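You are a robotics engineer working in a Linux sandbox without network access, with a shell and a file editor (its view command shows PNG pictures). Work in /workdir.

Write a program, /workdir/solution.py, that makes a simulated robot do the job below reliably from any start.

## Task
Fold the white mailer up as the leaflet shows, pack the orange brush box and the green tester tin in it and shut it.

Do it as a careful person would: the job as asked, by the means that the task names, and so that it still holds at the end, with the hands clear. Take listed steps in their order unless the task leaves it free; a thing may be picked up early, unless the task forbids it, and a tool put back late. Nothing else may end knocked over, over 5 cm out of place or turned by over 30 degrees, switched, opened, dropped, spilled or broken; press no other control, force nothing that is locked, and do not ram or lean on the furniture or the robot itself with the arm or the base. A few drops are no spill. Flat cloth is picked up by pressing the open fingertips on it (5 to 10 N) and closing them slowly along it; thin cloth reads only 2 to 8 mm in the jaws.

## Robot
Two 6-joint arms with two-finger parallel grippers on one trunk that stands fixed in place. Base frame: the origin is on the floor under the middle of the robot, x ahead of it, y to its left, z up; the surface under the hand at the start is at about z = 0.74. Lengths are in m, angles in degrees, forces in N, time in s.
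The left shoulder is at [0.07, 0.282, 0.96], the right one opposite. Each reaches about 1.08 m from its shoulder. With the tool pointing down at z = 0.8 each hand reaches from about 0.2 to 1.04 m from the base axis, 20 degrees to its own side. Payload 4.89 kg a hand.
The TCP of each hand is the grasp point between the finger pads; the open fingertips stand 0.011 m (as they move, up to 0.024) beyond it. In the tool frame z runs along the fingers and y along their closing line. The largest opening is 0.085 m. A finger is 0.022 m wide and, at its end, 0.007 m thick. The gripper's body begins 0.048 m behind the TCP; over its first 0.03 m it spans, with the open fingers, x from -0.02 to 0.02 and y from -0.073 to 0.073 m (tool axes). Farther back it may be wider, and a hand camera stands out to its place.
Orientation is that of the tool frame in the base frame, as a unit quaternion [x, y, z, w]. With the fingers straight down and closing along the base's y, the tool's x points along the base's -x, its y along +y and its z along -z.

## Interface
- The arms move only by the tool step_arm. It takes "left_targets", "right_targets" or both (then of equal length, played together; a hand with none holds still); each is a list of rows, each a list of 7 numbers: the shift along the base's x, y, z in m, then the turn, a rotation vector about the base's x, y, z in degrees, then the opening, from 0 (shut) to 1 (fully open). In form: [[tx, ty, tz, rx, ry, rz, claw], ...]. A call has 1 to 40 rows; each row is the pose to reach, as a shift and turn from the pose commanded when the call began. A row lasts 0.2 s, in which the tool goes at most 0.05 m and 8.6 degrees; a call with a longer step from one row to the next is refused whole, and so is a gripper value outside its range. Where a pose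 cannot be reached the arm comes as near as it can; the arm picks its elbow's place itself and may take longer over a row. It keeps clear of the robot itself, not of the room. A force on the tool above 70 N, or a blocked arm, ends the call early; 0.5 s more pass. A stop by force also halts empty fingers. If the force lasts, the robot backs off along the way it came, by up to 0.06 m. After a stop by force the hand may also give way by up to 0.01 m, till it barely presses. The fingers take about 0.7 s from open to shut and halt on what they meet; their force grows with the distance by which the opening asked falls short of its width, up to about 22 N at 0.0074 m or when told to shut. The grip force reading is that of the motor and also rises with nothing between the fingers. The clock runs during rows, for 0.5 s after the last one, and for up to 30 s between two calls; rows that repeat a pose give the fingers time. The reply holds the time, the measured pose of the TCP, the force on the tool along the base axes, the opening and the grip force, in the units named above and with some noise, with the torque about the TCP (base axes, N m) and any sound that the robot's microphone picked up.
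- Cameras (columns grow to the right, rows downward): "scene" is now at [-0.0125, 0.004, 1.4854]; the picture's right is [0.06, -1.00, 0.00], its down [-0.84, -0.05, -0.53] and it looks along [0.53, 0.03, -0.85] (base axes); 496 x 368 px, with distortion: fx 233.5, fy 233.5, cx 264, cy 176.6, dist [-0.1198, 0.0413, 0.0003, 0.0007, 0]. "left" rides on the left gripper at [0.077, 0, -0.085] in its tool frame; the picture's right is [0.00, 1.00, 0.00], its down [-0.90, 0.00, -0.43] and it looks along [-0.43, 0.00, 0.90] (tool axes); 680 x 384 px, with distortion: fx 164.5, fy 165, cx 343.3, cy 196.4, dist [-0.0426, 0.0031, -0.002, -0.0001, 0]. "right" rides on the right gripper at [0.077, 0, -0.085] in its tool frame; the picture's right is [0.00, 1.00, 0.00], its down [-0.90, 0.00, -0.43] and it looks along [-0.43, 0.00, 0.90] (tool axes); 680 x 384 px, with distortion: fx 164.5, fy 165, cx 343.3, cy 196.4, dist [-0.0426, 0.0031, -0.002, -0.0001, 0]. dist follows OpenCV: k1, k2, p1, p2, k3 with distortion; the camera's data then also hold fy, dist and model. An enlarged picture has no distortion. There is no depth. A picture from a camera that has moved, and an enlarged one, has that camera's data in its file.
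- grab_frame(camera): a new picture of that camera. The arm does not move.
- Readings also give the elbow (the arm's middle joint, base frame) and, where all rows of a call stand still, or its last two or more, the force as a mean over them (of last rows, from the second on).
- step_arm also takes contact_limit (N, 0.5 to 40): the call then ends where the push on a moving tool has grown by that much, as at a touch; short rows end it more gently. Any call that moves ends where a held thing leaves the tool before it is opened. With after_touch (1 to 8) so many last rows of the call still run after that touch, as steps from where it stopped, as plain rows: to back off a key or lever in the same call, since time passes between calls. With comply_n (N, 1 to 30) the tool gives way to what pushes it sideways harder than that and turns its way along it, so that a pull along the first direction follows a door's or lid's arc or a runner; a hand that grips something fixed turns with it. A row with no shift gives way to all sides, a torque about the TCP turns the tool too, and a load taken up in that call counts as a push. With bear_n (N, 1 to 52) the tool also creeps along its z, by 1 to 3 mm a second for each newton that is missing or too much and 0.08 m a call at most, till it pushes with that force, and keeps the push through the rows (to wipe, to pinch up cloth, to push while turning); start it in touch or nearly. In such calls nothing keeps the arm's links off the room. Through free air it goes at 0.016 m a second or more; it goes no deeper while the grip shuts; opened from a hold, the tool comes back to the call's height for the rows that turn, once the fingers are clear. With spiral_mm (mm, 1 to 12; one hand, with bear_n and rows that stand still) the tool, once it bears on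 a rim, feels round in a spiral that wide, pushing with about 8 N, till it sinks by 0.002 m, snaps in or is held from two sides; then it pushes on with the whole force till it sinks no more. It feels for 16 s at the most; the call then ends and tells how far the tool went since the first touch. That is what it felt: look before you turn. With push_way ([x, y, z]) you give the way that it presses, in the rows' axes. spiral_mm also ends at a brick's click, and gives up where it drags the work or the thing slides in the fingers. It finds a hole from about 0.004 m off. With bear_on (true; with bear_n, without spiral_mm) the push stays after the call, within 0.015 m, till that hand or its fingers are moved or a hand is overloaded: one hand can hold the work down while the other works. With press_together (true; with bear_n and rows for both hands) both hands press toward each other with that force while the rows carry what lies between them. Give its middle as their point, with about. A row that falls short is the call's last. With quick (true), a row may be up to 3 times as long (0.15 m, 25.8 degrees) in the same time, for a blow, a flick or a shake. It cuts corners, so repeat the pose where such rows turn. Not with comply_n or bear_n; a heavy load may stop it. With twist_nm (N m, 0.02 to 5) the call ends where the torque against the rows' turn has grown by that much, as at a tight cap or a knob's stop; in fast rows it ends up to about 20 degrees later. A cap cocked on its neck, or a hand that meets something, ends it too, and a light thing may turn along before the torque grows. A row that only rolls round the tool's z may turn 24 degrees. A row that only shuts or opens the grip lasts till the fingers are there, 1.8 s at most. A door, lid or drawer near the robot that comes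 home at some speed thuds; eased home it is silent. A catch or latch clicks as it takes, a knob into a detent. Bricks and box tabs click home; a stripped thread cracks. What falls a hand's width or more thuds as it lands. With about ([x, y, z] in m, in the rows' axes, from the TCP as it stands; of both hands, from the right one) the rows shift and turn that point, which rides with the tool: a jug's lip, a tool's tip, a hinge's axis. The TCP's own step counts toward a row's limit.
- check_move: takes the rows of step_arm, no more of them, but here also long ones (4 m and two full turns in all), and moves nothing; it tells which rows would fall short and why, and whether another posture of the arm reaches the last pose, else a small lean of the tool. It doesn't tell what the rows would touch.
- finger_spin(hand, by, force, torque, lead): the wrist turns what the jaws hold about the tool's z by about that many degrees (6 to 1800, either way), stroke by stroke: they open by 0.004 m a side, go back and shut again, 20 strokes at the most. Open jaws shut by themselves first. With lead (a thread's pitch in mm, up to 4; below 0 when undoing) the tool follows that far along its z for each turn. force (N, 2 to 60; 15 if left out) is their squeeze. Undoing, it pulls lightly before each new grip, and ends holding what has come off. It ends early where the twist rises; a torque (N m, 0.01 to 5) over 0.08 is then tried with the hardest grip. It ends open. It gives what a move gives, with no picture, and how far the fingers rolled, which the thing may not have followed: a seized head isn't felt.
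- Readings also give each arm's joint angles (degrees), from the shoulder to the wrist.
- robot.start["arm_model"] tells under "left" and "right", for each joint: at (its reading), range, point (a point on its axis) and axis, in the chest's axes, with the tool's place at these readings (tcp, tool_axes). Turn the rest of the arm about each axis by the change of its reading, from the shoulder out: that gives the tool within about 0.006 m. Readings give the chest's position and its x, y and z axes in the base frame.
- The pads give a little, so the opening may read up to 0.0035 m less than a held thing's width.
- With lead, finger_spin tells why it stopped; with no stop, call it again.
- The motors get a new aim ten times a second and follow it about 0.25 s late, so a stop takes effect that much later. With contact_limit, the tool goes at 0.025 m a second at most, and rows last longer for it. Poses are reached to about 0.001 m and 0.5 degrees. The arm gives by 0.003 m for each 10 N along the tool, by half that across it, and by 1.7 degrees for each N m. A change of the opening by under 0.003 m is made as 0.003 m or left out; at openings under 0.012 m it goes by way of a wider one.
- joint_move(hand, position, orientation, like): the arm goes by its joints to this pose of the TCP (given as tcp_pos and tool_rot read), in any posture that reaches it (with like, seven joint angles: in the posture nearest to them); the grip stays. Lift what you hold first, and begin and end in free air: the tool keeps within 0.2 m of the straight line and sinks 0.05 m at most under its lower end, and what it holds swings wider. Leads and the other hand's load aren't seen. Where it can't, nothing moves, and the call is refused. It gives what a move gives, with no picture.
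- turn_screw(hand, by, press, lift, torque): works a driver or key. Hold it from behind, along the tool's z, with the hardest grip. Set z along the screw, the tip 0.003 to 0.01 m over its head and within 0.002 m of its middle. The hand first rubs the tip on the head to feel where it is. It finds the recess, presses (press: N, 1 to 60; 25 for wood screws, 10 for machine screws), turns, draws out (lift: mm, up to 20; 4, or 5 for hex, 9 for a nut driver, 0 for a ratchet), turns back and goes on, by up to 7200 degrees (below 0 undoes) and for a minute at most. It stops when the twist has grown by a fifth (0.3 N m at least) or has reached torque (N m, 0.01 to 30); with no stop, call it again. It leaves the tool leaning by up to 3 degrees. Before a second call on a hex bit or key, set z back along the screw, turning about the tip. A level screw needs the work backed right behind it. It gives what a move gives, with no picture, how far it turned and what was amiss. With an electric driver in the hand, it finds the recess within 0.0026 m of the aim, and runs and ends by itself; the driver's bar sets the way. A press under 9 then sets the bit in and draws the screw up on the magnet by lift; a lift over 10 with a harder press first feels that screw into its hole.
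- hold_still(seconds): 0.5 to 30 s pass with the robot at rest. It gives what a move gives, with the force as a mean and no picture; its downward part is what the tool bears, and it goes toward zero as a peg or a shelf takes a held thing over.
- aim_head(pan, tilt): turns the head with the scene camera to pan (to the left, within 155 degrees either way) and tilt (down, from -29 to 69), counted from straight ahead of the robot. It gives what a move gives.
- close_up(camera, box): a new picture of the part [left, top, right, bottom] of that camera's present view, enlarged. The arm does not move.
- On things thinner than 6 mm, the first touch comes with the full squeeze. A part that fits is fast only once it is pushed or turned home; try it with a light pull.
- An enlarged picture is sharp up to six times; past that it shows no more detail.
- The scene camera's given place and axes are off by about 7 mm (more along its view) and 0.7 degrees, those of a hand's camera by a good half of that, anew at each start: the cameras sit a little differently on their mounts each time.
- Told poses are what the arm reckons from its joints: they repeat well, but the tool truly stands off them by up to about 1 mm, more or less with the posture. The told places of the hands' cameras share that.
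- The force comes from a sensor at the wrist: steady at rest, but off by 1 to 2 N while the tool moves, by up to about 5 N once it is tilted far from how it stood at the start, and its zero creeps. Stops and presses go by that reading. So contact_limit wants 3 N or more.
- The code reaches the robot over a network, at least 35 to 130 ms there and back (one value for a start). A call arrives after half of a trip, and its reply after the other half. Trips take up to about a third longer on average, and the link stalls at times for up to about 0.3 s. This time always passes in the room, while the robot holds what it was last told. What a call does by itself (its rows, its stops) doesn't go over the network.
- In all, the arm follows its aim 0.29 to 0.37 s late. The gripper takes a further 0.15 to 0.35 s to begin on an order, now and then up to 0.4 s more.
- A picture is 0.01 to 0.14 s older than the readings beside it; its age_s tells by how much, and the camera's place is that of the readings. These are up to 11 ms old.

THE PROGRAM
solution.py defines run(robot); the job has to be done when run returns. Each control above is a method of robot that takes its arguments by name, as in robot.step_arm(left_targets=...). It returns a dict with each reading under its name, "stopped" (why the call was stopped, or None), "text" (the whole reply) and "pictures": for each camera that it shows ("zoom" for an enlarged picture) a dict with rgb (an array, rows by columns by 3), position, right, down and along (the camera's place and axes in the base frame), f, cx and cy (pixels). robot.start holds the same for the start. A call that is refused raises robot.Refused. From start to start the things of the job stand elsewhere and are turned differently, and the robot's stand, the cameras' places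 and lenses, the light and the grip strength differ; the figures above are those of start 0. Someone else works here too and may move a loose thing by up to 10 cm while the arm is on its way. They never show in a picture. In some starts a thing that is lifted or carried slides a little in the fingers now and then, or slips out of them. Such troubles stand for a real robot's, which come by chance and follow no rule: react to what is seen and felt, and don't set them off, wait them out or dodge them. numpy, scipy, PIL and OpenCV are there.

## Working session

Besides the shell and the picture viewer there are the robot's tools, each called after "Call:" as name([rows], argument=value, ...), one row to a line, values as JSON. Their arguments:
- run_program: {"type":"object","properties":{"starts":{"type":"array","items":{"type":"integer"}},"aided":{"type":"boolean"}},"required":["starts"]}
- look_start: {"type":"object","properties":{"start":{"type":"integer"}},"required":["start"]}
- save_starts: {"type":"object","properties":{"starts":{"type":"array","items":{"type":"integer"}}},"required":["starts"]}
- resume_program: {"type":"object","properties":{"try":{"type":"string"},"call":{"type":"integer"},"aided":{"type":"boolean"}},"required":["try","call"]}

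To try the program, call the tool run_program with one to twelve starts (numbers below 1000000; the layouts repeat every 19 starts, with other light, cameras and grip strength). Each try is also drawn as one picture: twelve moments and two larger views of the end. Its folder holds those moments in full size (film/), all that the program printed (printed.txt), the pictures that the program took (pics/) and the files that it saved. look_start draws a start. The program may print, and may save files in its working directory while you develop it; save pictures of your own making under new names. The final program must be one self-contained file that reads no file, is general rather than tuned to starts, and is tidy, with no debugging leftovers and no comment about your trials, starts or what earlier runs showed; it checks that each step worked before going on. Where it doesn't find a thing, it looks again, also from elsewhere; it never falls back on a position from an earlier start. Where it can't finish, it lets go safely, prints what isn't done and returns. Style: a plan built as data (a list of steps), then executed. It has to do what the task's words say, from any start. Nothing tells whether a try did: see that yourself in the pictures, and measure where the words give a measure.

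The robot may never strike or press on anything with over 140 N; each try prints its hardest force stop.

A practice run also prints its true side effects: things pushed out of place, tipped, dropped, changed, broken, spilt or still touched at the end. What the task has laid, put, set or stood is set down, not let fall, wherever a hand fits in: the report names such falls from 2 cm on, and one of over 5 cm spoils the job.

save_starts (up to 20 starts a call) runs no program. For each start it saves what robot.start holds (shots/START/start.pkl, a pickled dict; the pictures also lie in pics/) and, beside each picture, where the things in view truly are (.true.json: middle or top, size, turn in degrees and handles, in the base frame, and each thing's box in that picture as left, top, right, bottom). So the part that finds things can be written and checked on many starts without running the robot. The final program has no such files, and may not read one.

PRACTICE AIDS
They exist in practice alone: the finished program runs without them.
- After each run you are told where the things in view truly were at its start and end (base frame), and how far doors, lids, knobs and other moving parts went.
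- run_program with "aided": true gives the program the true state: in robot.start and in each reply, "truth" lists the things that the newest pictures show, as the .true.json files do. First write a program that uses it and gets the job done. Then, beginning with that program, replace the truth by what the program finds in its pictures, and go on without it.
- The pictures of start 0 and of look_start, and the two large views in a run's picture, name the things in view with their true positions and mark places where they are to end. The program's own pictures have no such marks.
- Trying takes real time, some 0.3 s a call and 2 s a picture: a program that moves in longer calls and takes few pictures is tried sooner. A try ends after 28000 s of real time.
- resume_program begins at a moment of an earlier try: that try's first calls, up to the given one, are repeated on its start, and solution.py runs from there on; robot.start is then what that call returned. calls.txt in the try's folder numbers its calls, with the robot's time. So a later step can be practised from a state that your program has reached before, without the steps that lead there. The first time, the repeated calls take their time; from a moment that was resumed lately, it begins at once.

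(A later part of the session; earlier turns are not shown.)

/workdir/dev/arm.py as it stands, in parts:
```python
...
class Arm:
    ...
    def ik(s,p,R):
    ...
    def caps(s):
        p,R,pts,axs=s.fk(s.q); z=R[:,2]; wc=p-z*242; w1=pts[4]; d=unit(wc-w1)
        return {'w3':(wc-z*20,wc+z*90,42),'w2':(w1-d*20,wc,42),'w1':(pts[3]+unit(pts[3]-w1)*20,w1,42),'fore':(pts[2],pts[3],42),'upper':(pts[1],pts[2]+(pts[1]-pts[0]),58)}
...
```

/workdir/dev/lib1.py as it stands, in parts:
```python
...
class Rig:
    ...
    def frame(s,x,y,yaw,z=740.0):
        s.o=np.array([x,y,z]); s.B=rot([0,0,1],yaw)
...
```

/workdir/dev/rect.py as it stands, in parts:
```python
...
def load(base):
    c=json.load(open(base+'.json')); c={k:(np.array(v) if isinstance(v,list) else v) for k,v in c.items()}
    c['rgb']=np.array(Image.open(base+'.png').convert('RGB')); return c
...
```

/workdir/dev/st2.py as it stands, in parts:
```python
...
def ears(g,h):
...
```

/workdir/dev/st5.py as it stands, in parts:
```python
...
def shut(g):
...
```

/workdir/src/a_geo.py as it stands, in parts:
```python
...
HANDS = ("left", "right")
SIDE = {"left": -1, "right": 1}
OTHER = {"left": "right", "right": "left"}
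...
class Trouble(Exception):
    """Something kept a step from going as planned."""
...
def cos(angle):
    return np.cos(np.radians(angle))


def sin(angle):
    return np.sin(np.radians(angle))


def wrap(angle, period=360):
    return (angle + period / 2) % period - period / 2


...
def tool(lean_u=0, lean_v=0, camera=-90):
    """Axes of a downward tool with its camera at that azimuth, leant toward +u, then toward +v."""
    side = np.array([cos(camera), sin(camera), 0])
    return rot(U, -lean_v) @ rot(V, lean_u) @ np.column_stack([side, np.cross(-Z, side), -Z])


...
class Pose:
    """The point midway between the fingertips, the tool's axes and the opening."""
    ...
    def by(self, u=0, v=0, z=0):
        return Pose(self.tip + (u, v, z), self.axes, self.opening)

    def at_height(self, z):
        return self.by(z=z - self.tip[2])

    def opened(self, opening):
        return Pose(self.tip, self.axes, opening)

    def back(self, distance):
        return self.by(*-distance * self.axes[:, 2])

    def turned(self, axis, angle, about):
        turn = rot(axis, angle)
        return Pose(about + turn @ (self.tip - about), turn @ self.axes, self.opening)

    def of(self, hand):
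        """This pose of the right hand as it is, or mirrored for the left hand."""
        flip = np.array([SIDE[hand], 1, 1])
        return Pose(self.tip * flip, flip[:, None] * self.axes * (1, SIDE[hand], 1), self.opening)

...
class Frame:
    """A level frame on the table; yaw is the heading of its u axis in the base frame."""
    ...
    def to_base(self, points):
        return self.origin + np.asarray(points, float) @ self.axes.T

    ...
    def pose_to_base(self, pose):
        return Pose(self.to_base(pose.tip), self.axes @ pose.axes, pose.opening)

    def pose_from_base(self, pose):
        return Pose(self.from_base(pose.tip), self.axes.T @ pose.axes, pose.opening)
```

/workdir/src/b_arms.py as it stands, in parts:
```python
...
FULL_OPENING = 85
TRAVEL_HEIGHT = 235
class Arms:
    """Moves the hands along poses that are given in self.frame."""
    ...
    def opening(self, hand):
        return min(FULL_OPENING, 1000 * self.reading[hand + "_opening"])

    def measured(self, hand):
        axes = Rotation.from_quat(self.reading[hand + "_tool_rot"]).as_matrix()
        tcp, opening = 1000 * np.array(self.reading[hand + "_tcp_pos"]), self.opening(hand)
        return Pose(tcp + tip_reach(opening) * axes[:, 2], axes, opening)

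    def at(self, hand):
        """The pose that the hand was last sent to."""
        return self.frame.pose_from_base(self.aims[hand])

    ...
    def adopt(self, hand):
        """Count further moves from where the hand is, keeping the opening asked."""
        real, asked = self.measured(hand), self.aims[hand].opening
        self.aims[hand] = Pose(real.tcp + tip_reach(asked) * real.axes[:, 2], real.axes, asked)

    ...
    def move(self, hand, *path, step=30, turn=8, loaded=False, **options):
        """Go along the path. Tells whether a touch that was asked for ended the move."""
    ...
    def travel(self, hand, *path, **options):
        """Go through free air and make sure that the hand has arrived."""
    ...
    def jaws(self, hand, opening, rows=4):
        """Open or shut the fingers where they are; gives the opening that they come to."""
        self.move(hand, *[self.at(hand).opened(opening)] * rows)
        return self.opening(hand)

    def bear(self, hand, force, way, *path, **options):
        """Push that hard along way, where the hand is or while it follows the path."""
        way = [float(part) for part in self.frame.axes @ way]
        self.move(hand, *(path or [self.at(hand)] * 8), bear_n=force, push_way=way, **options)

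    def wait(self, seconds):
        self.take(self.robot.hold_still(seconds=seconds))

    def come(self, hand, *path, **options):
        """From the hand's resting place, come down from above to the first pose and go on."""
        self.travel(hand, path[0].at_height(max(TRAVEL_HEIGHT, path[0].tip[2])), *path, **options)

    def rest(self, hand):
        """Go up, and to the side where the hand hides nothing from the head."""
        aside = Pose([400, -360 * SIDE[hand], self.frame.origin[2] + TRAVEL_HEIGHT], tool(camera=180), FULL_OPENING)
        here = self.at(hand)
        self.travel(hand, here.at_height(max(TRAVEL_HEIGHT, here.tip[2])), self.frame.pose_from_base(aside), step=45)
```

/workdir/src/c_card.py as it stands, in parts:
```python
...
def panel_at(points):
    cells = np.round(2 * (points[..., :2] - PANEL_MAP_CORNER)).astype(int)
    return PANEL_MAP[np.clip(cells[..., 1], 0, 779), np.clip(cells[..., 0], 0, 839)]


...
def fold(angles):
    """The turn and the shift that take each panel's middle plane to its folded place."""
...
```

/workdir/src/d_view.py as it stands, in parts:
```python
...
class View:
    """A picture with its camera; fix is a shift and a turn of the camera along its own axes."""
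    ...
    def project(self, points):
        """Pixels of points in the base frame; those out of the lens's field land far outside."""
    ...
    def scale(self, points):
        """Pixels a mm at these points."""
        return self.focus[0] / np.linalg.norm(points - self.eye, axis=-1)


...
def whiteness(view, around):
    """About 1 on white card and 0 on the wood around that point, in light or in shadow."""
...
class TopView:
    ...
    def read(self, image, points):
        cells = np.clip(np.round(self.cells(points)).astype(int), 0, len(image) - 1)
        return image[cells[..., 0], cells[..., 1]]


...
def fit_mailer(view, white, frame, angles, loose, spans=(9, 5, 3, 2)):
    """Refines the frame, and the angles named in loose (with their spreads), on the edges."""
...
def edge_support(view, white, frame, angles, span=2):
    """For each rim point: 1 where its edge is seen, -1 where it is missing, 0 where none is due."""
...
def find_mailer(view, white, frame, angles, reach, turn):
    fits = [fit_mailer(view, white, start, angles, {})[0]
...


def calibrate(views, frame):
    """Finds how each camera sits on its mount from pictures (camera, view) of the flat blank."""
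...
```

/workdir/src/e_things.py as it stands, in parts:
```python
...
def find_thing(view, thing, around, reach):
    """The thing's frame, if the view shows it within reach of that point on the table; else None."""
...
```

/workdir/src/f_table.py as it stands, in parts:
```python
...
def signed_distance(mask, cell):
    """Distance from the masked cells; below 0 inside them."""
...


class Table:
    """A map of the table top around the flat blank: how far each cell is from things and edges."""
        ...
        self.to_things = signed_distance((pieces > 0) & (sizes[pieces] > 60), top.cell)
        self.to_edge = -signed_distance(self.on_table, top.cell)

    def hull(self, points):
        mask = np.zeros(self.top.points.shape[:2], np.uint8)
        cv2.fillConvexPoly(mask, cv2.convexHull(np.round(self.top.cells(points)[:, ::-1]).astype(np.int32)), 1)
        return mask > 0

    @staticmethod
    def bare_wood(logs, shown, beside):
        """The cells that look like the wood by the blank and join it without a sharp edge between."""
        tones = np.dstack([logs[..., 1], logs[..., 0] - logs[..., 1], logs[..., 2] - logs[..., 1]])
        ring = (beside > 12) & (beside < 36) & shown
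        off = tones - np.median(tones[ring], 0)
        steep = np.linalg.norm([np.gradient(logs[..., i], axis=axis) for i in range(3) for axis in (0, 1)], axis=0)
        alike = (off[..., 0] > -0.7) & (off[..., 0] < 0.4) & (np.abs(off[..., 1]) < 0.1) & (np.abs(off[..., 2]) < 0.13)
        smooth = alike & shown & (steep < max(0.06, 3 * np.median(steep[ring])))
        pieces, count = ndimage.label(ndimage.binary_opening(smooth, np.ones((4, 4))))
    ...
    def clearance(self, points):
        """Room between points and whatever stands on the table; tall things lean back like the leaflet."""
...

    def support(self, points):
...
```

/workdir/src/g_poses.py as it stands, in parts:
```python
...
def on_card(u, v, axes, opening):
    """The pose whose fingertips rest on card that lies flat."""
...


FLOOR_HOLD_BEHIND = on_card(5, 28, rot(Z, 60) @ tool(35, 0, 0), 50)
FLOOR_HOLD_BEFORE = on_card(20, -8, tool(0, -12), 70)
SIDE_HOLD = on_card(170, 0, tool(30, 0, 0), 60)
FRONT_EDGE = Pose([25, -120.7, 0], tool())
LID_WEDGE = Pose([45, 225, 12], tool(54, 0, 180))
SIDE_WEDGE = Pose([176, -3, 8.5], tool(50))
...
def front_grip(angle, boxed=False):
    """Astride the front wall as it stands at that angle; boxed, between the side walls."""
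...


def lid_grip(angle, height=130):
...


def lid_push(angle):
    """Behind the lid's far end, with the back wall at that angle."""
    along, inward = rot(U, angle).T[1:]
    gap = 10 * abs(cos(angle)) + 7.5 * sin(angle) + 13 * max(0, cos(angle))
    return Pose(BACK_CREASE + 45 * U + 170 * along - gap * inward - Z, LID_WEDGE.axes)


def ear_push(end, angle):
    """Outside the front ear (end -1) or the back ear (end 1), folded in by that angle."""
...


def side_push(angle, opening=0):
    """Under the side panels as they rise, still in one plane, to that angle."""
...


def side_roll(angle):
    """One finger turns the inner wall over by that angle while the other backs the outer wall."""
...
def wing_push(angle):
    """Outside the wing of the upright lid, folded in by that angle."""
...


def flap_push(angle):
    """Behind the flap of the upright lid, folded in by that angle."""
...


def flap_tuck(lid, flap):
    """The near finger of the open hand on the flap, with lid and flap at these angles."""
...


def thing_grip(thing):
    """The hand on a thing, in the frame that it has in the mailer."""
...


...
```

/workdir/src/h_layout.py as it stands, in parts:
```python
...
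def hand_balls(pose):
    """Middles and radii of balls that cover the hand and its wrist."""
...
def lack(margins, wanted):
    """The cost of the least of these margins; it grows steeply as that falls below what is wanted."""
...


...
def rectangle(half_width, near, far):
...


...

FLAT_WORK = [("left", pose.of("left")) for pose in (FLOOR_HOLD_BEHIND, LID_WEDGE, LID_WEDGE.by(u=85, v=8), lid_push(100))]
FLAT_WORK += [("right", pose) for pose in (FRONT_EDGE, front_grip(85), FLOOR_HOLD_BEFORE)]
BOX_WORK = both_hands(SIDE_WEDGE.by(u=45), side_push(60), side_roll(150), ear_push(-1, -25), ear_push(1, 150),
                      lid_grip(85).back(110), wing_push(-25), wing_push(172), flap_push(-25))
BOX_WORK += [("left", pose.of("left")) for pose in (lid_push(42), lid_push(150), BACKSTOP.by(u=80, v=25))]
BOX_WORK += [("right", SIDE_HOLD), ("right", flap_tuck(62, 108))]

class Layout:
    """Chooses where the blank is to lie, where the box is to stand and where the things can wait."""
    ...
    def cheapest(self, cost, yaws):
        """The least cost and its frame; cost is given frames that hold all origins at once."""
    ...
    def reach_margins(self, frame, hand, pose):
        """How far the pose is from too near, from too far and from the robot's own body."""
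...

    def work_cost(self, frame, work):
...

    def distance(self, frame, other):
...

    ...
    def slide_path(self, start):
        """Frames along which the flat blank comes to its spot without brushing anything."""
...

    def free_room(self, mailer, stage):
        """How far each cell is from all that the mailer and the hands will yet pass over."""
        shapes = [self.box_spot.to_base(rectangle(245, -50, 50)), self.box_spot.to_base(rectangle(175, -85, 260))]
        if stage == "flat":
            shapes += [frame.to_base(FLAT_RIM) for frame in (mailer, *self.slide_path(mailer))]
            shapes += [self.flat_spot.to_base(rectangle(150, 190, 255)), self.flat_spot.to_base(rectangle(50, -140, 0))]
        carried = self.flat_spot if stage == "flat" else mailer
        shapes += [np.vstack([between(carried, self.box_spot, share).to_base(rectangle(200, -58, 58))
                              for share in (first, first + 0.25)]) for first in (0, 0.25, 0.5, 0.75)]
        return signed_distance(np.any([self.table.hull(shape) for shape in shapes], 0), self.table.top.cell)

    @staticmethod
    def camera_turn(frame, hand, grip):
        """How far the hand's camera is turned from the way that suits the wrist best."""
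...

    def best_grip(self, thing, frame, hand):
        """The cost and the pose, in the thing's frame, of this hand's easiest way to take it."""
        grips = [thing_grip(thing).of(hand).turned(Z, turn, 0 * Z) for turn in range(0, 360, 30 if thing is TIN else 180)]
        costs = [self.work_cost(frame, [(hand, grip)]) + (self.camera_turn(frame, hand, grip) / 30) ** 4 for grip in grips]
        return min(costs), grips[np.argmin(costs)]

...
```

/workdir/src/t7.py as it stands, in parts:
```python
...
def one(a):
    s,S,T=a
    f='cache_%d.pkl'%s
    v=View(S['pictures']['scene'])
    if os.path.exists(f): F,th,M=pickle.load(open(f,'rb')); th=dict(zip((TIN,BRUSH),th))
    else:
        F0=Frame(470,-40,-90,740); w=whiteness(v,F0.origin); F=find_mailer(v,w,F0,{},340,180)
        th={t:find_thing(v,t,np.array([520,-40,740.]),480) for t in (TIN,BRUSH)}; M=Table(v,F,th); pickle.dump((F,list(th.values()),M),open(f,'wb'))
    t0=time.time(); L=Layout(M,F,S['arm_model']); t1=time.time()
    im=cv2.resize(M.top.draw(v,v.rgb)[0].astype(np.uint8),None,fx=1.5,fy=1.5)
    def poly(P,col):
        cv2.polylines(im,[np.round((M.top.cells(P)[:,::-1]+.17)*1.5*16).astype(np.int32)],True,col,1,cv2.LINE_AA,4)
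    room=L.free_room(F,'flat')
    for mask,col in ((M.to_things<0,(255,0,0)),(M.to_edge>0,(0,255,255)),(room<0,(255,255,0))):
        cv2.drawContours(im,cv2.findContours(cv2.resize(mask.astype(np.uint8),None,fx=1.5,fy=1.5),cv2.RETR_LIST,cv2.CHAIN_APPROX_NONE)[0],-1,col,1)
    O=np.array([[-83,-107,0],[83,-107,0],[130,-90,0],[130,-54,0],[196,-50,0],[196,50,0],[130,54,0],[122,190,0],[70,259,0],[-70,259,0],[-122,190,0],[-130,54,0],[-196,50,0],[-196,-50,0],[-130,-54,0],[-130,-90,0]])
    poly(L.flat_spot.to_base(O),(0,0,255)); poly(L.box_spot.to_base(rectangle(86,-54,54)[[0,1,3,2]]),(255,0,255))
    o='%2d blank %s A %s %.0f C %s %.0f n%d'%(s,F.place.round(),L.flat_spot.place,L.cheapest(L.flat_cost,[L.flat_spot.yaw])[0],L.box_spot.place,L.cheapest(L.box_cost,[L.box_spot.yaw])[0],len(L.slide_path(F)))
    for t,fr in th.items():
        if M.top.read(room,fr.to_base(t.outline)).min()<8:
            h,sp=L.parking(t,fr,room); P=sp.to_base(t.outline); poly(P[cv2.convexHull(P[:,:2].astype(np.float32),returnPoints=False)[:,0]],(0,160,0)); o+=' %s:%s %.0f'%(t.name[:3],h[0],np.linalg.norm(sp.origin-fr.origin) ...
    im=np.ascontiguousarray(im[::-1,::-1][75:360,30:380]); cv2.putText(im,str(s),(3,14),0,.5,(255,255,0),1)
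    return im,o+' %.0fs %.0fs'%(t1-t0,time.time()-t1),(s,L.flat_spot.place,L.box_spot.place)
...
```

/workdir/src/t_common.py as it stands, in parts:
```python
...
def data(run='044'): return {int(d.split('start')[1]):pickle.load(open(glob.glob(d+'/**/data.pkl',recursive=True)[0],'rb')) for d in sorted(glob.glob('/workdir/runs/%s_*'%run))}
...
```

```bash
cd /workdir/src; python3 - <<'E'
s=open('g_poses.py').read()
s=s.replace("Pose([45, 225, 12], tool(54, 0, 180))","Pose([56, 228, 12], tool(54, 0, 180))")
s=s.replace("BACK_CREASE + 45 * U + 170 * along","BACK_CREASE + 56 * U + 174 * along")
s=s.replace("FLOOR_HOLD_BEHIND","FLOOR_HOLD").replace("FLOOR_HOLD_BEFORE = on_card(20, -8, tool(0, -12), 70)\n","")
open('g_poses.py','w').write(s)
s=open('h_layout.py').read()
s=s.replace("FLOOR_HOLD_BEHIND","FLOOR_HOLD").replace("FLOOR_HOLD_BEFORE","SIDE_HOLD").replace("LID_WEDGE.by(u=85, v=8)","LID_WEDGE.by(u=80, v=8)")
s=s.replace("SIDE_WEDGE.by(u=45)","SIDE_WEDGE.by(u=32)").replace("lid_push(42)","lid_push(45)")
s=s.replace("rectangle(175, -85, 260)","rectangle(150, -85, 200)")
s=s.replace('''    def free_room(self, mailer, stage):
        """How far each cell is from all that the mailer and the hands will yet pass over."""
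        shapes = [self''','''    def swept(self, mailer, stage):
        """Convex shapes that cover all that the mailer and the hands will yet pass over."""
        shapes = [self''')
s=s.replace('''        return signed_distance(np.any([self.table.hull(shape) for shape in shapes], 0), self.table.top.cell)
''','''        return shapes
''')
i=s.index('    def best_grip(')
s=s[:i]+'''    def grip_cost(self, frame, hand, grip):
        crossing = SIDE[hand] * frame.origin[..., 1:2].reshape(frame.origin.shape[:-2] + (1,))
        return (self.work_cost(frame, [(hand, grip)]) + (self.camera_turn(frame, hand, grip) / 30) ** 4
                + lack(200 - crossing, 25) + 0.05 * crossing[..., 0])

    def best_grip(self, thing, frame, hand, in_the_way):
        """The cost and the pose, in the thing's frame, of this hand's easiest way to take it."""
        choices = []
        for turn in range(0, 360, 30 if thing is TIN else 180):
            grip = thing_grip(thing).of(hand).turned(Z, turn, 0 * Z)
            middles, radii = hand_balls(grip)
            gaps = np.linalg.norm(frame.to_base(middles)[:, None] - in_the_way, axis=-1).min(1) - radii
            choices.append((self.grip_cost(frame, hand, grip) + lack(gaps, 15), turn, grip))
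        return min(choices)[::2]

    def parking(self, thing, frame, hand, grip, room):
        """The cost of the nearest frame out of the way to which that grip can take the thing, and that frame."""
        def cost(spot):
            outline = spot.to_base(thing.outline)
            return (self.grip_cost(spot, hand, grip) + self.distance(spot, frame)
                    + 4 * (lack(self.table.top.read(room, outline), 22) + lack(self.table.support(outline), 18)
                           + lack(self.table.clearance(outline), 20)))

        return self.cheapest(cost, frame.yaw + np.array([0] if thing is TIN else range(-90, 91, 15)))
'''
open('h_layout.py','w').write(s)
s=open('f_table.py').read()
s=s.replace('''    @staticmethod
    def bare_wood''','''    def room(self, shapes):
        """How far each cell is from these convex shapes."""
        return signed_distance(np.any([self.hull(shape) for shape in shapes], 0), self.top.cell)

    @staticmethod
    def bare_wood''')
open('f_table.py','w').write(s)
s=open('t7.py').read()
s=s.replace("room=L.free_room(F,'flat')","sh=L.swept(F,'flat'); room=M.room(sh)")
s=s.replace("h,sp=L.parking(t,fr,room);","ot=TIN if t is BRUSH else BRUSH; oo=th[ot].to_base(ot.outline); rm=M.room(sh+[np.vstack([oo+d for d in ([25,0,0],[-25,0,0],[0,25,0],[0,-25,0])])]); c,h,sp=min((lambda c,g:(lambda k,sp:(c+k,h,sp))(*L.parking(t,fr,h,g,rm)))(*L.best_grip(t,fr,h,oo)) for h in HANDS); th[t]=sp; o+=' (%.0f)'%c;")
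open('t7.py','w').write(s)
E
time OMP_NUM_THREADS=1 python3 t7.py "range(19)"
cat > t9.py <<'E'
from t_common import *
old={}
exec(open('/workdir/dev/arm.py').read().split("if __name__")[0],old)
for s,A,C in pickle.load(open('spots.pkl','rb')):
    o=[]; lows=[]; elb=[]
    for F,W in ((A,FLAT_WORK),(C,BOX_WORK)):
        F=Frame(*F,740)
        for i,(h,P) in enumerate(W):
            arm=old['Arm'](h); B=F.pose_to_base(P); R=Pose([400,-360*SIDE[h],975],tool(camera=180),85)
            arm.ik(R.tcp,R.axes); arm.ik(B.at_height(975).tcp,B.axes); q1=arm.q.copy(); q=arm.ik(B.tcp,B.axes); c=arm.caps()
            low=min(min(a[2],b[2])-r-740 for k,(a,b,r) in c.items() if k!='w3'); lows.append(low); elb.append(q[2])
            for qq in (q1,q):
                m=np.minimum(qq-arm.rng[:,0],arm.rng[:,1]-qq)
                if m.min()<5: o.append('%s%d%s j%d %.0f'%('A' if W is FLAT_WORK else 'C',i,h[0],m.argmin(),m.min()))
    print(s,'low %.0f (%d) elbow %.0f'%(min(lows),np.argmin(lows),max(elb)),o)
E
python3 t9.py
```

```text
 0 blank [390.  52. -97.] A [448.   8. -85.] 15 C [480.   0. -90.] 0 n2 (22) gre:l 47 (47) ora:r 50 2s 1s
 1 blank [424.  31. -86.] A [448.   8. -95.] 10 C [480.   0. -95.] 2 n1 (23) ora:r 6 2s 0s
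 2 blank [ 403.   68. -113.] A [400.  64. -90.] 21 C [472.   0. -95.] 5 n2 (56) ora:r 75 2s 1s
 3 blank [346.  47. -64.] A [392.  16. -85.] 21 C [464.   0. -90.] 5 n2 (29) gre:l 51 (46) ora:r 31 2s 1s
 4 blank [ 465.  -19. -108.] A [480.   0. -90.] 2 C [480.   0. -90.] 0 n2 (51) ora:r 71 2s 1s
 5 blank [ 422.   76. -127.] A [432.  48. -85.] 18 C [464.   0. -95.] 7 n4 (-6) gre:l 22 2s 0s
 6 blank [349.  31. -87.] A [384.  16. -90.] 23 C [480.   0. -90.] 0 n1 (23) gre:l 47 (16) ora:r 31 2s 1s
 7 blank [374.  58. -84.] A [360.  48. -85.] 20 C [432.   0. -90.] 14 n1 (56) gre:l 78 (-18) ora:r 4 2s 1s
 8 blank [483.  35. -62.] A [480.   0. -90.] 4 C [480.   0. -90.] 0 n3 (88) gre:l 112 1s 0s
 9 blank [541. -73.   7.] A [464.  -8. -90.] 14 C [480.   0. -90.] 0 n9 (32) gre:l 50 2s 1s
10 blank [452. -73. -59.] A [440. -24. -90.] 14 C [480.   0. -90.] 0 n3 (12) gre:l 31 3s 0s
11 blank [469.  60. -64.] A [480.   0. -85.] 7 C [480.   0. -90.] 0 n2 (41) gre:l 66 1s 0s
12 blank [439. 137. -57.] A [448.  32. -90.] 20 C [480.   0. -90.] 2 n3 (43) gre:l 71 (11) ora:r 35 2s 1s
13 blank [481.   0. -56.] A [440.   0. -95.] 12 C [480.   0. -95.] 2 n4 (-4) gre:l 21 2s 0s
14 blank [601.  41. -45.] A [528.  48. -70.] 16 C [536.  56. -85.] 27 n3 (104) gre:l 120 2s 0s
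15 blank [324.  46. -63.] A [336.  48. -85.] 34 C [480. 128. -85.] 41 n2 (568) gre:l 398 (5) ora:r 4 2s 1s
16 blank [ 374. -132. -118.] A [376. -72. -85.] 31 C [472.   0. -90.] 3 n3 (339) gre:r 328 2s 0s
17 blank [ 541.  -58. -127.] A [480.   0. -90.] 8 C [480.   0. -90.] 0 n4 (73) gre:l 87 2s 0s
18 blank [ 350. -156.  -83.] A [352. -40. -85.] 29 C [424.   0. -90.] 17 n3 (64) gre:l 50 2s 0s
0 low 100 (23) elbow 147 []
1 low 98 (23) elbow 149 []
2 low 97 (23) elbow 150 []
3 low 100 (23) elbow 149 []
4 low 100 (23) elbow 147 []
5 low 97 (23) elbow 152 []
6 low 100 (23) elbow 148 []
7 low 99 (23) elbow 153 []
8 low 100 (23) elbow 147 []
9 low 100 (23) elbow 147 []
10 low 100 (23) elbow 147 []
11 low 100 (23) elbow 147 []
12 low 100 (23) elbow 147 []
13 low 98 (23) elbow 149 []
14 low 97 (1) elbow 144 []
15 low 97 (23) elbow 154 []
16 low 93 (1) elbow 153 []
17 low 100 (23) elbow 147 []
18 low 99 (23) elbow 155 []
real	0m13.845s
user	0m24.273s
sys	0m1.579s
```

```bash
cd /workdir/src; cat > i_eyes.py <<'E'


# ---------------------------------------------------------------- looking

TABLE_HEIGHT = 740


class Eyes:
    """Takes pictures, corrected for how each camera sits on its mount."""

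    def __init__(self, robot):
        self.robot, self.scene = robot, None
        self.fixes = {camera: np.zeros(6) for camera in ("scene", *HANDS)}

    def view(self, camera):
        view = View(self.robot.grab_frame(camera=camera)["pictures"][camera], self.fixes[camera])
        if camera == "scene":
            self.scene = view
        return view

    def aim(self, pan, tilt):
        self.robot.aim_head(pan=pan, tilt=tilt)
        return self.view("scene")

    def zoom(self, points, margin):
        """The part of the head's view that shows these points, with that margin around them."""
        size = np.array(self.scene.rgb.shape[1::-1])
        pixels = np.clip(self.scene.project(points), 0, size)
        half = np.ptp(pixels, axis=0) / 2 + margin * self.scene.scale(points.mean(0))
        half = size * min(0.5, (half / size).max())
        middle = np.clip((pixels.min(0) + pixels.max(0)) / 2, half, size - half)
        box = [int(round(edge)) for edge in (*(middle - half), *(middle + half))]
        return View(self.robot.close_up(camera="scene", box=box)["pictures"]["zoom"], self.fixes["scene"])
E
cat > j_job.py <<'E'


# ---------------------------------------------------------------- the job

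class Job:
    """What the robot knows of the mailer and the things, and the skills that it works them with."""

    def __init__(self, robot):
        self.robot, self.arms, self.eyes = robot, Arms(robot, TABLE_HEIGHT), Eyes(robot)
        self.mailer, self.angles, self.things, self.packed = None, {}, {}, set()
        self.layout, self.holding = None, None

    # ---- finding

    def survey(self):
        """Find the blank, feel the table's height, set the cameras right and map the table."""
        for hand in HANDS:
            self.arms.rest(hand)
        self.mailer = self.find_blank()
        self.things = {thing: self.find(thing) for thing in (BRUSH, TIN)}
        self.mailer = Frame(*self.mailer.place, self.feel_table())
        self.set_cameras()
        self.things = {thing: self.find(thing) for thing in self.things}
        self.layout = Layout(Table(self.eyes.view("scene"), self.mailer, self.things), self.mailer,
                             self.robot.start["arm_model"])

    def find_blank(self):
        middle = Frame(470, -40, -90, TABLE_HEIGHT)
        for pan, tilt in ((0, 56), (20, 50), (-20, 50), (0, 64)):
            view = self.eyes.aim(pan, tilt)
            blank = find_mailer(view, whiteness(view, middle.origin), middle, {}, 340, 180)
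            view = self.eyes.zoom(blank.to_base(FLAT_RIM), 50)
            white = whiteness(view, blank.to_base(60 * V))
            blank = find_mailer(view, white, blank, {}, 20, 3)
            if np.mean(edge_support(view, white, blank, {}, 4)[RIM_CUT] > 0) > 0.55:
                return blank
        raise Trouble("the white mailer is nowhere to be seen")

    def feel_table(self):
        """The table's height, from a touch on the blank where no thing lies."""
        places = self.mailer.to_base([[0, 0, 0], [0, 80, 0], [0, 160, 0]])
        place = max(places, key=lambda place: min(
            130, *(np.linalg.norm(place - frame.origin) for frame in self.things.values())))
        hand = "left" if place[1] > 0 else "right"
        self.arms.frame = Frame(*place[:2], -90, place[2])
        touch = Pose(0 * Z, tool())
        self.arms.come(hand, touch.by(z=35))
        if not self.arms.move(hand, touch.by(z=-30), step=2, contact_limit=3):
            raise Trouble("no table is felt under the blank")
        self.arms.bear(hand, 3, -Z)
        height = self.arms.measured(hand).tip[2] - CARD
        self.arms.rest(hand)
        return height

    def set_cameras(self):
        views = [("scene", self.eyes.zoom(self.mailer.to_base(FLAT_RIM), 50))]
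        x, y, z = self.mailer.to_base(60 * V)
        self.arms.frame = Frame(np.clip(x, 400, 560), np.clip(y, -50, 50), -90, z)
        for hand in HANDS:
            for u, height, camera in ((150, 150, -90), (0, 110, -20), (-100, 150, -90), (0, 110, -160)):
                pose = Pose([u, 0, height], tool(camera=camera), FULL_OPENING).of(hand)
                (self.arms.come if u > 0 else self.arms.travel)(hand, pose)
                views.append((hand, self.eyes.view(hand)))
            self.arms.rest(hand)
        views.append(("scene", self.eyes.zoom(self.mailer.to_base(FLAT_RIM), 50)))
        mailer, fixes, agreement = calibrate(views, self.mailer)
        if agreement < 0.9:
            raise Trouble("the pictures of the blank do not agree")
        self.mailer, self.eyes.fixes = mailer, fixes

    def sights(self, thing):
        """Views in which to seek a thing, each with the point to seek around and how far."""
        height = self.mailer.origin[2]
        if thing in self.things:
            known = self.things[thing].origin
            yield self.eyes.zoom(known[None], 150), known, 120
        yield self.eyes.view("scene"), np.array([520, -40, height]), 480
        for x, y in ((420, 160), (420, -240), (660, 160), (660, -240)):
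            yield self.eyes.zoom(np.array([[x, y, height]]), 200), np.array([x, y, height]), 250
        for hand in HANDS:
            for x in (420, 600):
                self.arms.frame = Frame(x, -200 * SIDE[hand], -90, height)
                self.arms.come(hand, Pose(TRAVEL_HEIGHT * Z, tool(), FULL_OPENING))
                view, below = self.eyes.view(hand), self.arms.frame.origin
                self.arms.rest(hand)
                yield view, below, 280

    def find(self, thing):
        for view, around, reach in self.sights(thing):
            frame = find_thing(view, thing, around, reach)
            if frame:
                return frame
        raise Trouble(f"the {thing.name} is nowhere to be seen")

    def card_points(self):
        """Points all over the mailer as it is folded now."""
        turns, shifts = fold(self.angles)
        flat = np.array([[u, v, 0] for u in range(-195, 196, 15) for v in range(-105, 260, 15)])
        owner = np.concatenate([panel_at(flat), RIM_PANEL])
        points = np.einsum("nij,nj->ni", turns[owner], np.vstack([flat, RIM_POINTS])) + shifts[owner]
        return self.mailer.to_base(points[owner >= 0])

    def look(self):
        """Bring the mailer's place up to date; gives how far it has moved."""
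        before = self.mailer
        view = self.eyes.zoom(self.card_points(), 40)
        white = whiteness(view, before.origin)
        start = find_mailer(view, white, before, self.angles, 110, 30)
        loose = {name: 4 for name, angle in self.angles.items()}
        self.mailer, self.angles = fit_mailer(view, white, start, self.angles, loose)
        self.arms.frame = self.mailer
        return gap_between(before, self.mailer)

    # ---- the things

    def pick_up(self, thing, hand, grip):
        arms, expected = self.arms, self.things[thing]
        arms.frame = expected
        arms.come(hand, grip.by(z=40))
        seen = find_thing(self.eyes.view(hand), thing, expected.origin, 40)
        if not seen:
            raise Trouble(f"the {thing.name} is no longer where it was")
        turn = 0 if thing is TIN else wrap(seen.yaw - expected.yaw, 180)
        arms.frame = self.things[thing] = Frame(*seen.origin[:2], expected.yaw + turn, seen.origin[2])
        arms.travel(hand, grip.by(z=35), grip.by(z=16))
        if arms.move(hand, grip, step=4, contact_limit=5):
            raise Trouble(f"the fingers met something beside the {thing.name}")
        if abs(arms.jaws(hand, thing.width - 7, 5) - thing.width + 1) > 4:
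            raise Trouble(f"the {thing.name} is not in the fingers")
        self.holding = hand, thing
        arms.move(hand, arms.at(hand).by(z=25), step=10, loaded=True)
        return grip.opened(thing.width - 7)

    def set_down(self, hand, pose, opening):
        """Lower what the hand holds to that pose, till it stands, and let go."""
        self.arms.move(hand, pose.by(z=12), step=10, loaded=True)
        self.arms.move(hand, pose.by(z=-4), step=2, contact_limit=3, loaded=True)
        self.arms.move(hand, *[self.arms.at(hand).by(z=0.5).opened(opening)] * 4)
        self.holding = None

    def obstacles(self, thing):
        others = [frame.to_base(other.outline + other.height * Z) for other, frame in self.things.items()
                  if other is not thing]
        return np.vstack([self.card_points(), *others])

    def park(self, thing, shapes):
        """Take the thing off these shapes."""
        layout, frame = self.layout, self.things[thing]
        shapes = shapes + [other_frame.to_base(rectangle(other.length / 2 + 25, -other.width / 2 - 25, other.width / 2 + 25))
                           for other, other_frame in self.things.items() if other is not thing]
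        choices = []
        for hand in HANDS:
            taking, grip = layout.best_grip(thing, frame, hand, self.obstacles(thing))
            setting, spot = layout.parking(thing, frame, hand, grip, layout.table.room(shapes))
            choices.append((taking + setting, hand, grip, spot))
        _, hand, grip, spot = min(choices)
        held = self.pick_up(thing, hand, grip)
        height = 25 if "front" not in self.angles or gap_between(frame, spot) < 130 else TRAVEL_HEIGHT
        self.arms.move(hand, held.by(z=height), step=20, loaded=True)
        self.arms.frame = self.things[thing] = spot
        self.arms.move(hand, held.by(z=height), step=15, turn=5, loaded=True)
        self.set_down(hand, held, thing.width + 22)
        self.arms.rest(hand)

    def clear_way(self, stage):
        shapes = self.layout.swept(self.mailer, stage)
        room = self.layout.table.room(shapes)
        for thing in self.things.keys() - self.packed:
            self.things[thing] = self.find(thing)
        for thing in (BRUSH, TIN):
            if thing not in self.packed and self.layout.table.top.read(room, self.things[thing].to_base(thing.outline)).min() < 5:
                self.park(thing, shapes)
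        self.arms.frame = self.mailer

    def pack(self, thing):
        arms = self.arms
        frame = self.things[thing] = self.find(thing)
        choices = [(*self.layout.best_grip(thing, frame, hand, self.obstacles(thing)), hand) for hand in HANDS]
        _, grip, hand = min(choices, key=lambda choice: choice[0])
        self.pick_up(thing, hand, grip)
        arms.frame = self.mailer
        lifted = arms.at(hand)
        inside = thing_grip(thing).of(hand).opened(lifted.opening).by(v=-11 if thing is BRUSH else PACKED_AT[TIN][1], z=CARD)
        beside = math.copysign(max(190, abs(lifted.tip[0])), lifted.tip[0])
        arms.move(hand, lifted.by(u=beside - lifted.tip[0]), Pose([math.copysign(190, beside), -30, 35], inside.axes, inside.opening),
                  step=20, turn=6, loaded=True)
        arms.move(hand, arms.at(hand).at_height(75), inside.by(v=-30 - inside.tip[1]).at_height(75), inside.at_height(62), step=15, loaded=True)
        self.eyes.view(hand)
        self.set_down(hand, inside, 40 if thing is BRUSH else 66)
        arms.move(hand, arms.at(hand).by(v=-5, z=50), arms.at(hand).by(v=-35, z=90), step=15)
        if thing is BRUSH:
            behind = Pose([0, 28, 9], tool(0, -20), 50)
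            arms.move(hand, behind.by(v=-60, z=90), behind.by(v=-10, z=60), behind, step=15)
            arms.move(hand, behind.by(v=-27), step=3)
            arms.move(hand, behind.by(v=-20), behind.by(v=-45, z=90), step=15)
        arms.move(hand, Pose([0, -30, 95], tool(0, 0, 0), 40).of(hand))
        self.eyes.view(hand)
        self.packed.add(thing)
        self.withdraw(hand, u=120, v=-20, z=20)

    # ---- holding and moving the mailer

    def withdraw(self, hand, u=0, v=0, z=0):
        """Step away, u counted toward the hand's own side, and go to rest."""
        self.arms.move(hand, self.arms.at(hand).by(SIDE[hand] * u, v, z), step=15)
        self.arms.rest(hand)

    def approach(self, hand, *path):
        """Come close to the mailer and make sure that it is still there."""
        self.arms.come(hand, *(pose.of(hand) for pose in path))
        if self.look() > 8:
            raise Trouble("the mailer has been moved")

    def follow(self, hand, *path, **options):
        return self.arms.move(hand, *(pose.of(hand) for pose in path), **options)

    def hold_down(self, hand, pose, force):
        self.approach(hand, pose.by(z=25))
        self.follow(hand, pose.by(z=3), step=8)
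        self.arms.bear(hand, force, -Z, bear_on=True)

    def pinch(self, hand, pose):
        self.follow(hand, pose, step=15)
        if self.arms.jaws(hand, 0, 5) > 5:
            raise Trouble("the fingers hold more than the card")
        return pose.opened(0)

    def grip_front(self, hand, boxed=False):
        pose = front_grip(self.angles["front"], boxed)
        self.approach(hand, pose.by(u=100, v=-40, z=110), pose.by(v=-8, z=70), pose.by(z=45))
        return self.pinch(hand, pose)

    def release_front(self, hand):
        self.arms.jaws(hand, 26, 3)
        self.arms.move(hand, self.arms.at(hand).by(z=45), self.arms.at(hand).by(v=-25, z=65), step=15)
        self.withdraw(hand, u=100, v=-10, z=30)

    def grip_lid(self, hand, height=130):
        pose = lid_grip(self.angles["back"], height)
        self.approach(hand, pose.back(110))
        self.pinch(hand, pose)
        self.tilt_lid(hand, 90, height)

    def tilt_lid(self, hand, angle, height=130):
        self.follow(hand, lid_grip(angle, height).opened(0), step=4, turn=2)

    def release_lid(self, hand):
        self.arms.jaws(hand, 44, 3)
        self.arms.move(hand, self.arms.at(hand).back(110), step=15)
        self.arms.rest(hand)

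    def slide_blank(self):
        """Draw the flat blank toward its spot under open fingertips."""
        path = self.layout.slide_path(self.mailer)[:9]
        hand = "left" if self.mailer.origin[1] + path[-1].origin[1] > 0 else "right"
        pose = on_card(0, 15, tool(camera=180 - (self.mailer.yaw + path[-1].yaw) / 2), 75)
        self.approach(hand, pose.by(z=25).of(hand))
        self.arms.move(hand, pose.by(z=3), step=8)
        self.arms.bear(hand, 12, -Z)
        pose = self.arms.at(hand)
        self.arms.bear(hand, 12, -Z, *(self.mailer.pose_from_base(frame.pose_to_base(pose)) for frame in path), step=8, turn=3)
        self.withdraw(hand, z=25)
        self.mailer = path[-1]

    def carry_box(self, spot):
        hand = "left" if self.mailer.origin[1] + spot.origin[1] > 0 else "right"
        grip = self.grip_front(hand)
        self.follow(hand, grip.by(z=2))
        self.arms.frame = self.mailer = spot
        self.follow(hand, grip.by(z=2), grip, step=10, turn=3)
        self.release_front(hand)

    def prepare(self, stage):
        """See to it that the mailer is at its spot for this stage, with nothing in the way."""
        spot = self.layout.flat_spot if stage == "flat" else self.layout.box_spot
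        for _ in range(5):
            self.look()
            self.clear_way(stage)
            if gap_between(self.mailer, spot) < 14:
                return
            if self.angles.get("front", 0) > 60:
                self.carry_box(spot)
            else:
                self.slide_blank()
        raise Trouble("the mailer does not come to its place")

    # ---- folding

    def raise_front(self):
        """Ride a fingertip up the front wall's edge, then push the wall over far enough to stay up."""
        arms = self.arms
        self.hold_down("left", FLOOR_HOLD, 35)
        arms.come("right", FRONT_EDGE.by(z=4))
        arms.move("right", FRONT_EDGE.by(z=-4), step=1, contact_limit=3)
        arms.bear("right", 4, V, *[arms.at("right").by(z=0.3)] * 7)
        arms.bear("right", 11, V)
        self.ride_edge(0, 30, 11)
        arms.move("right", arms.at("right").by(v=-14), FRONT_EDGE.by(v=-3, z=12), FRONT_EDGE.by(z=1.5), step=8)
        arms.bear("right", 4, V)
        self.ride_edge(11.5, 46, 5)
        arms.move("right", *(Pose([25, v, z], tool()) for v, z in ((-60, 28), (-34, 28), (-27.5, 24))), step=4)
        arms.wait(10)
        arms.move("right", Pose([25, -34, 30], tool()), Pose([25, -85, 45], tool()), step=10)
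        self.withdraw("right", v=-10, z=30)
        self.withdraw("left", z=25)
        self.angles["front"] = 85

    def ride_edge(self, start, end, force):
        here = self.arms.at("right")
        self.arms.bear("right", force, V, *(here.by(v=53 * (cos(start) - cos(angle)), z=53 * (sin(angle) - sin(start)))
                                            for angle in np.arange(start + 2.3, end, 2.3)))

    def lift_lid(self):
        """Tip the mailer by its front wall, get the other hand under the lid and swing that up."""
        grip = self.grip_front("right")
        self.arms.come("left", LID_WEDGE.by(u=95, v=10, z=50).of("left"))
        self.follow("right", grip.turned(V, 14, 197 * U), step=4, turn=2)
        self.follow("left", LID_WEDGE.by(u=80, v=8), LID_WEDGE, step=10)
        self.follow("right", grip, step=4, turn=2)
        self.release_front("right")
        self.arms.come("right", SIDE_HOLD.by(z=25))
        self.follow("right", SIDE_HOLD.by(z=3), step=8)
        self.arms.bear("right", 25, -Z, bear_on=True)
        self.bend_back(15)

    def stand_back(self):
        self.hold_down("right", SIDE_HOLD, 25)
        start = self.angles["back"] - 10
        self.arms.come("left", lid_push(start).by(u=130).of("left"), lid_push(start).of("left"))
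        self.bend_back(start)

    def bend_back(self, start):
        """Push the lid over as far as the arm reaches."""
        top = max([100] + [angle for angle in range(110, 151, 10)
                           if self.layout.reach_margins(self.mailer, "left", lid_push(angle).of("left")).min() > 10])
        self.follow("left", *map(lid_push, [*np.arange(start, top, 15), top]), step=8)
        self.arms.wait(10)
        self.angles["back"] = 0.57 * top
        self.follow("left", *map(lid_push, np.linspace(top, self.angles["back"] - 15, 7)), step=15)
        self.withdraw("left", u=130)
        self.withdraw("right", z=25)

    def fold_ears(self, hand):
        self.grip_front(OTHER[hand])
        self.arms.come(hand, ear_push(-1, -25).by(u=35, z=10).of(hand))
        for end, name in ((-1, "front"), (1, "back")):
            self.follow(hand, ear_push(end, -25).by(u=35, z=5), ear_push(end, -25), step=20)
            self.follow(hand, *(ear_push(end, angle) for angle in range(0, 151, 15)), step=6)
            self.arms.wait(6)
            self.follow(hand, *(ear_push(end, angle) for angle in range(135, 59, -15)), ear_push(end, 60).by(u=45, z=5), step=10)
            self.angles[f"{hand} {name} ear"] = 86
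        self.withdraw(hand, u=30, z=30)
        self.release_front(OTHER[hand])

    def fold_side(self, hand):
        """Tip the mailer by its lid to get under the side, stand that up and roll it over the ears."""
        other = OTHER[hand]
        pivot = 86 if f"{other} outer" in self.angles else 197
        self.grip_lid(other)
        self.arms.come(hand, SIDE_WEDGE.by(u=49, z=32).of(hand))
        upright = lid_grip(90).opened(0)
        self.follow(other, upright.turned(V, math.degrees(36 / (197 + pivot)), pivot * U), step=4, turn=2)
        self.follow(hand, SIDE_WEDGE.by(u=34), SIDE_WEDGE, step=10)
        self.follow(other, upright, step=4, turn=2)
        self.tilt_lid(other, 78)
        self.follow(hand, *(side_push(angle, 45 * (angle > 60)) for angle in range(15, 91, 15)), step=6)
        self.tilt_lid(other, 90)
        self.follow(hand, *map(side_roll, (15, 30, 45, 60, 75, 90, 100, 110, 120, 135, 150, 160)), step=3, turn=3)
        pinch = side_roll(180)
        pinch = Pose([83.4, *pinch.tip[1:]], pinch.axes)
        self.follow(hand, side_roll(170), pinch.opened(8), *[pinch] * 7, step=2)
        self.follow(hand, *[pinch.opened(35)] * 4, pinch.opened(35).by(z=60))
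        self.angles.update({f"{hand} outer": 90, f"{hand} top": 95, f"{hand} inner": 84, "back": 88, "front": 88})
        self.follow(hand, WALL_SEAT.by(z=25), WALL_SEAT.by(z=2), step=15)
        for force in (5, 10):
            self.arms.bear(hand, force, -Z)
        self.arms.move(hand, self.arms.at(hand).by(z=30))
        self.withdraw(hand, u=100, v=-35, z=30)
        self.release_lid(other)

    def fold_flap(self):
        self.grip_lid("left", 112)
        self.arms.come("right", flap_push(-25).by(u=60, z=45), flap_push(-25))
        self.follow("right", *map(flap_push, range(0, 106, 15)), step=5)
        self.arms.wait(6)
        self.follow("right", *map(flap_push, range(90, 29, -15)), step=10)
        self.withdraw("right", u=130, z=20)
        self.release_lid("left")
        self.angles["flap"] = 58

    def fold_wing(self, hand):
        self.grip_front(OTHER[hand], boxed=True)
        self.arms.come(hand, wing_push(-25).by(u=70, z=30).of(hand), wing_push(-25).of(hand))
        self.follow(hand, *map(wing_push, [*range(0, 170, 15), 172]), step=5)
        self.arms.wait(6)
        self.follow(hand, *map(wing_push, range(165, 59, -15)), step=10)
        self.withdraw(hand, u=100, z=40)
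        self.release_front(OTHER[hand])
        self.angles[f"{hand} wing"] = 90

    def tuck_lid(self):
        """Draw the lid down by its flap, so that the flap slips in behind the front wall."""
        self.approach("left", BACKSTOP.by(u=120, v=35, z=40))
        self.follow("left", BACKSTOP.by(v=15), BACKSTOP.by(v=1), step=20)
        self.arms.come("right", flap_tuck(0, 50).by(z=40), flap_tuck(0, 50))
        self.follow("right", *(flap_tuck(*angles) for angles in (
            (0, 65), (8, 72), (15, 75), (22, 78), (30, 82), (38, 88), (45, 94), (50, 99), (55, 104), (59, 107),
            (62, 108), (67, 107), (72, 104))), step=4)
        wide = self.arms.at("right").by(v=-7.5).opened(FULL_OPENING)
        self.follow("right", *[wide] * 3, wide.at_height(55.5), step=2)
        self.arms.wait(6)
        self.withdraw("right", z=40)
        self.follow("left", BACKSTOP.by(v=20))
        self.withdraw("left", u=120, v=10, z=60)
        self.angles.update({"lid": 85, "flap": 95})

    def press_lid(self):
        self.approach("right", LID_PRESS.by(z=25))
        self.follow("right", LID_PRESS.by(z=8), LID_PRESS.by(z=-1.5), LID_PRESS, step=2)
        self.arms.wait(6)
        self.withdraw("right", z=40)
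        self.angles.update({"lid": 90, "flap": 90})

    # ---- when a step goes wrong

    def let_go(self):
        """Set down or release whatever is held, and take both hands away."""
        arms = self.arms
        for hand in HANDS:
            arms.adopt(hand)
            if arms.at(hand).tip[2] < TRAVEL_HEIGHT - 5:
                arms.jaws(hand, max(arms.opening(hand) + 15, 30))
                arms.move(hand, arms.at(hand).back(70), step=10)
            arms.rest(hand)
E
cat > k_run.py <<'E'


# ---------------------------------------------------------------- the plan

Step = namedtuple("Step", "name stage act done")
ATTEMPTS = 3


def make_plan(job):
    ok = lambda: True
    return [
        Step("find the mailer and the things", None, job.survey, ok),
        Step("raise the front wall", "flat", job.raise_front, ok),
        Step("lift the lid", "flat", job.lift_lid, ok),
        Step("stand the back wall up", "box", lambda: job.angles["back"] > 78 or job.stand_back(), ok),
        *(Step(f"fold in the {hand} ears", "box", partial(job.fold_ears, hand), ok) for hand in HANDS),
        *(Step(f"fold the {hand} side wall over the ears", "box", partial(job.fold_side, hand), ok) for hand in HANDS),
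        *(Step(f"pack the {thing.name}", "box", partial(job.pack, thing), ok) for thing in (BRUSH, TIN)),
        Step("fold the flap", "box", job.fold_flap, ok),
        *(Step(f"fold in the {hand} wing", "box", partial(job.fold_wing, hand), ok) for hand in HANDS),
        Step("tuck the lid in", "box", job.tuck_lid, ok),
        Step("press the lid shut", "box", job.press_lid, ok),
    ]


def carry_out(job, step):
    for _ in range(ATTEMPTS):
        try:
            if step.stage:
                job.prepare(step.stage)
            step.act()
            if step.done():
                return True
        except (Trouble, job.robot.Refused) as trouble:
            print(f"{step.name}: {trouble}")
            job.let_go()
    return False


def run(robot):
    job = Job(robot)
    plan = make_plan(job)
    for number, step in enumerate(plan):
        if not carry_out(job, step):
            print("Not done:", "; ".join(step.name for step in plan[number:]))
            return
    print("The mailer is folded, packed and shut.")
E
python3 - <<'E'
s=open('/workdir/src/a_geo.py').read()
s+='''

def gap_between(first, second):
    """How far apart two frames are, a degree counting as 2.5 mm."""
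    return np.linalg.norm((second.place - first.place) * (1, 1, 2.5))
'''
open('/workdir/src/a_geo.py','w').write(s)
E
python3 - <<'E'
exec(open('/workdir/src/t_common.py').read())
D=data()[1]
print([t for t in D['zoom'][1] if 'mailer' in t['name']][:3]); print([t['name'] for t in D['zoom'][1]])
E
```

```text
[{'name': 'white mailer', 'centre': [0.422, 0.033, 0.741], 'size': [0.171, 0.107, 0.002], 'yaw': -86.0, 'tilt': 0, 'foot_top_z': [0.74, 0.742]}, {'name': 'white mailer inside', 'top': [0.426, 0.033, 0.742], 'size': [0.132, 0.081], 'yaw': -86.0}, {'name': 'white mailer left inner wall', 'centre': [0.411, 0.204, 0.741], 'handles': [[0.41, 0.222, 0.741]], 'moves': 'turns', 'axis': [1.0, 0.06, 0.0], 'pivot': [0.413, 0.177, 0.741], 'now': 0.0, 'shut_open': [90.0, 0.0]}]
['white mailer', 'orange brush box', 'white mailer inside', 'green tester tin', 'white cup liner', 'green strainer', 'yellow cup lid', 'grey outer cup', 'white mailer left inner wall', 'white mailer left wall top', 'paint needle', 'parts block', 'white mailer left outer wall', 'white mailer right inner wall', 'white mailer left front ear', 'white mailer left back ear']
```

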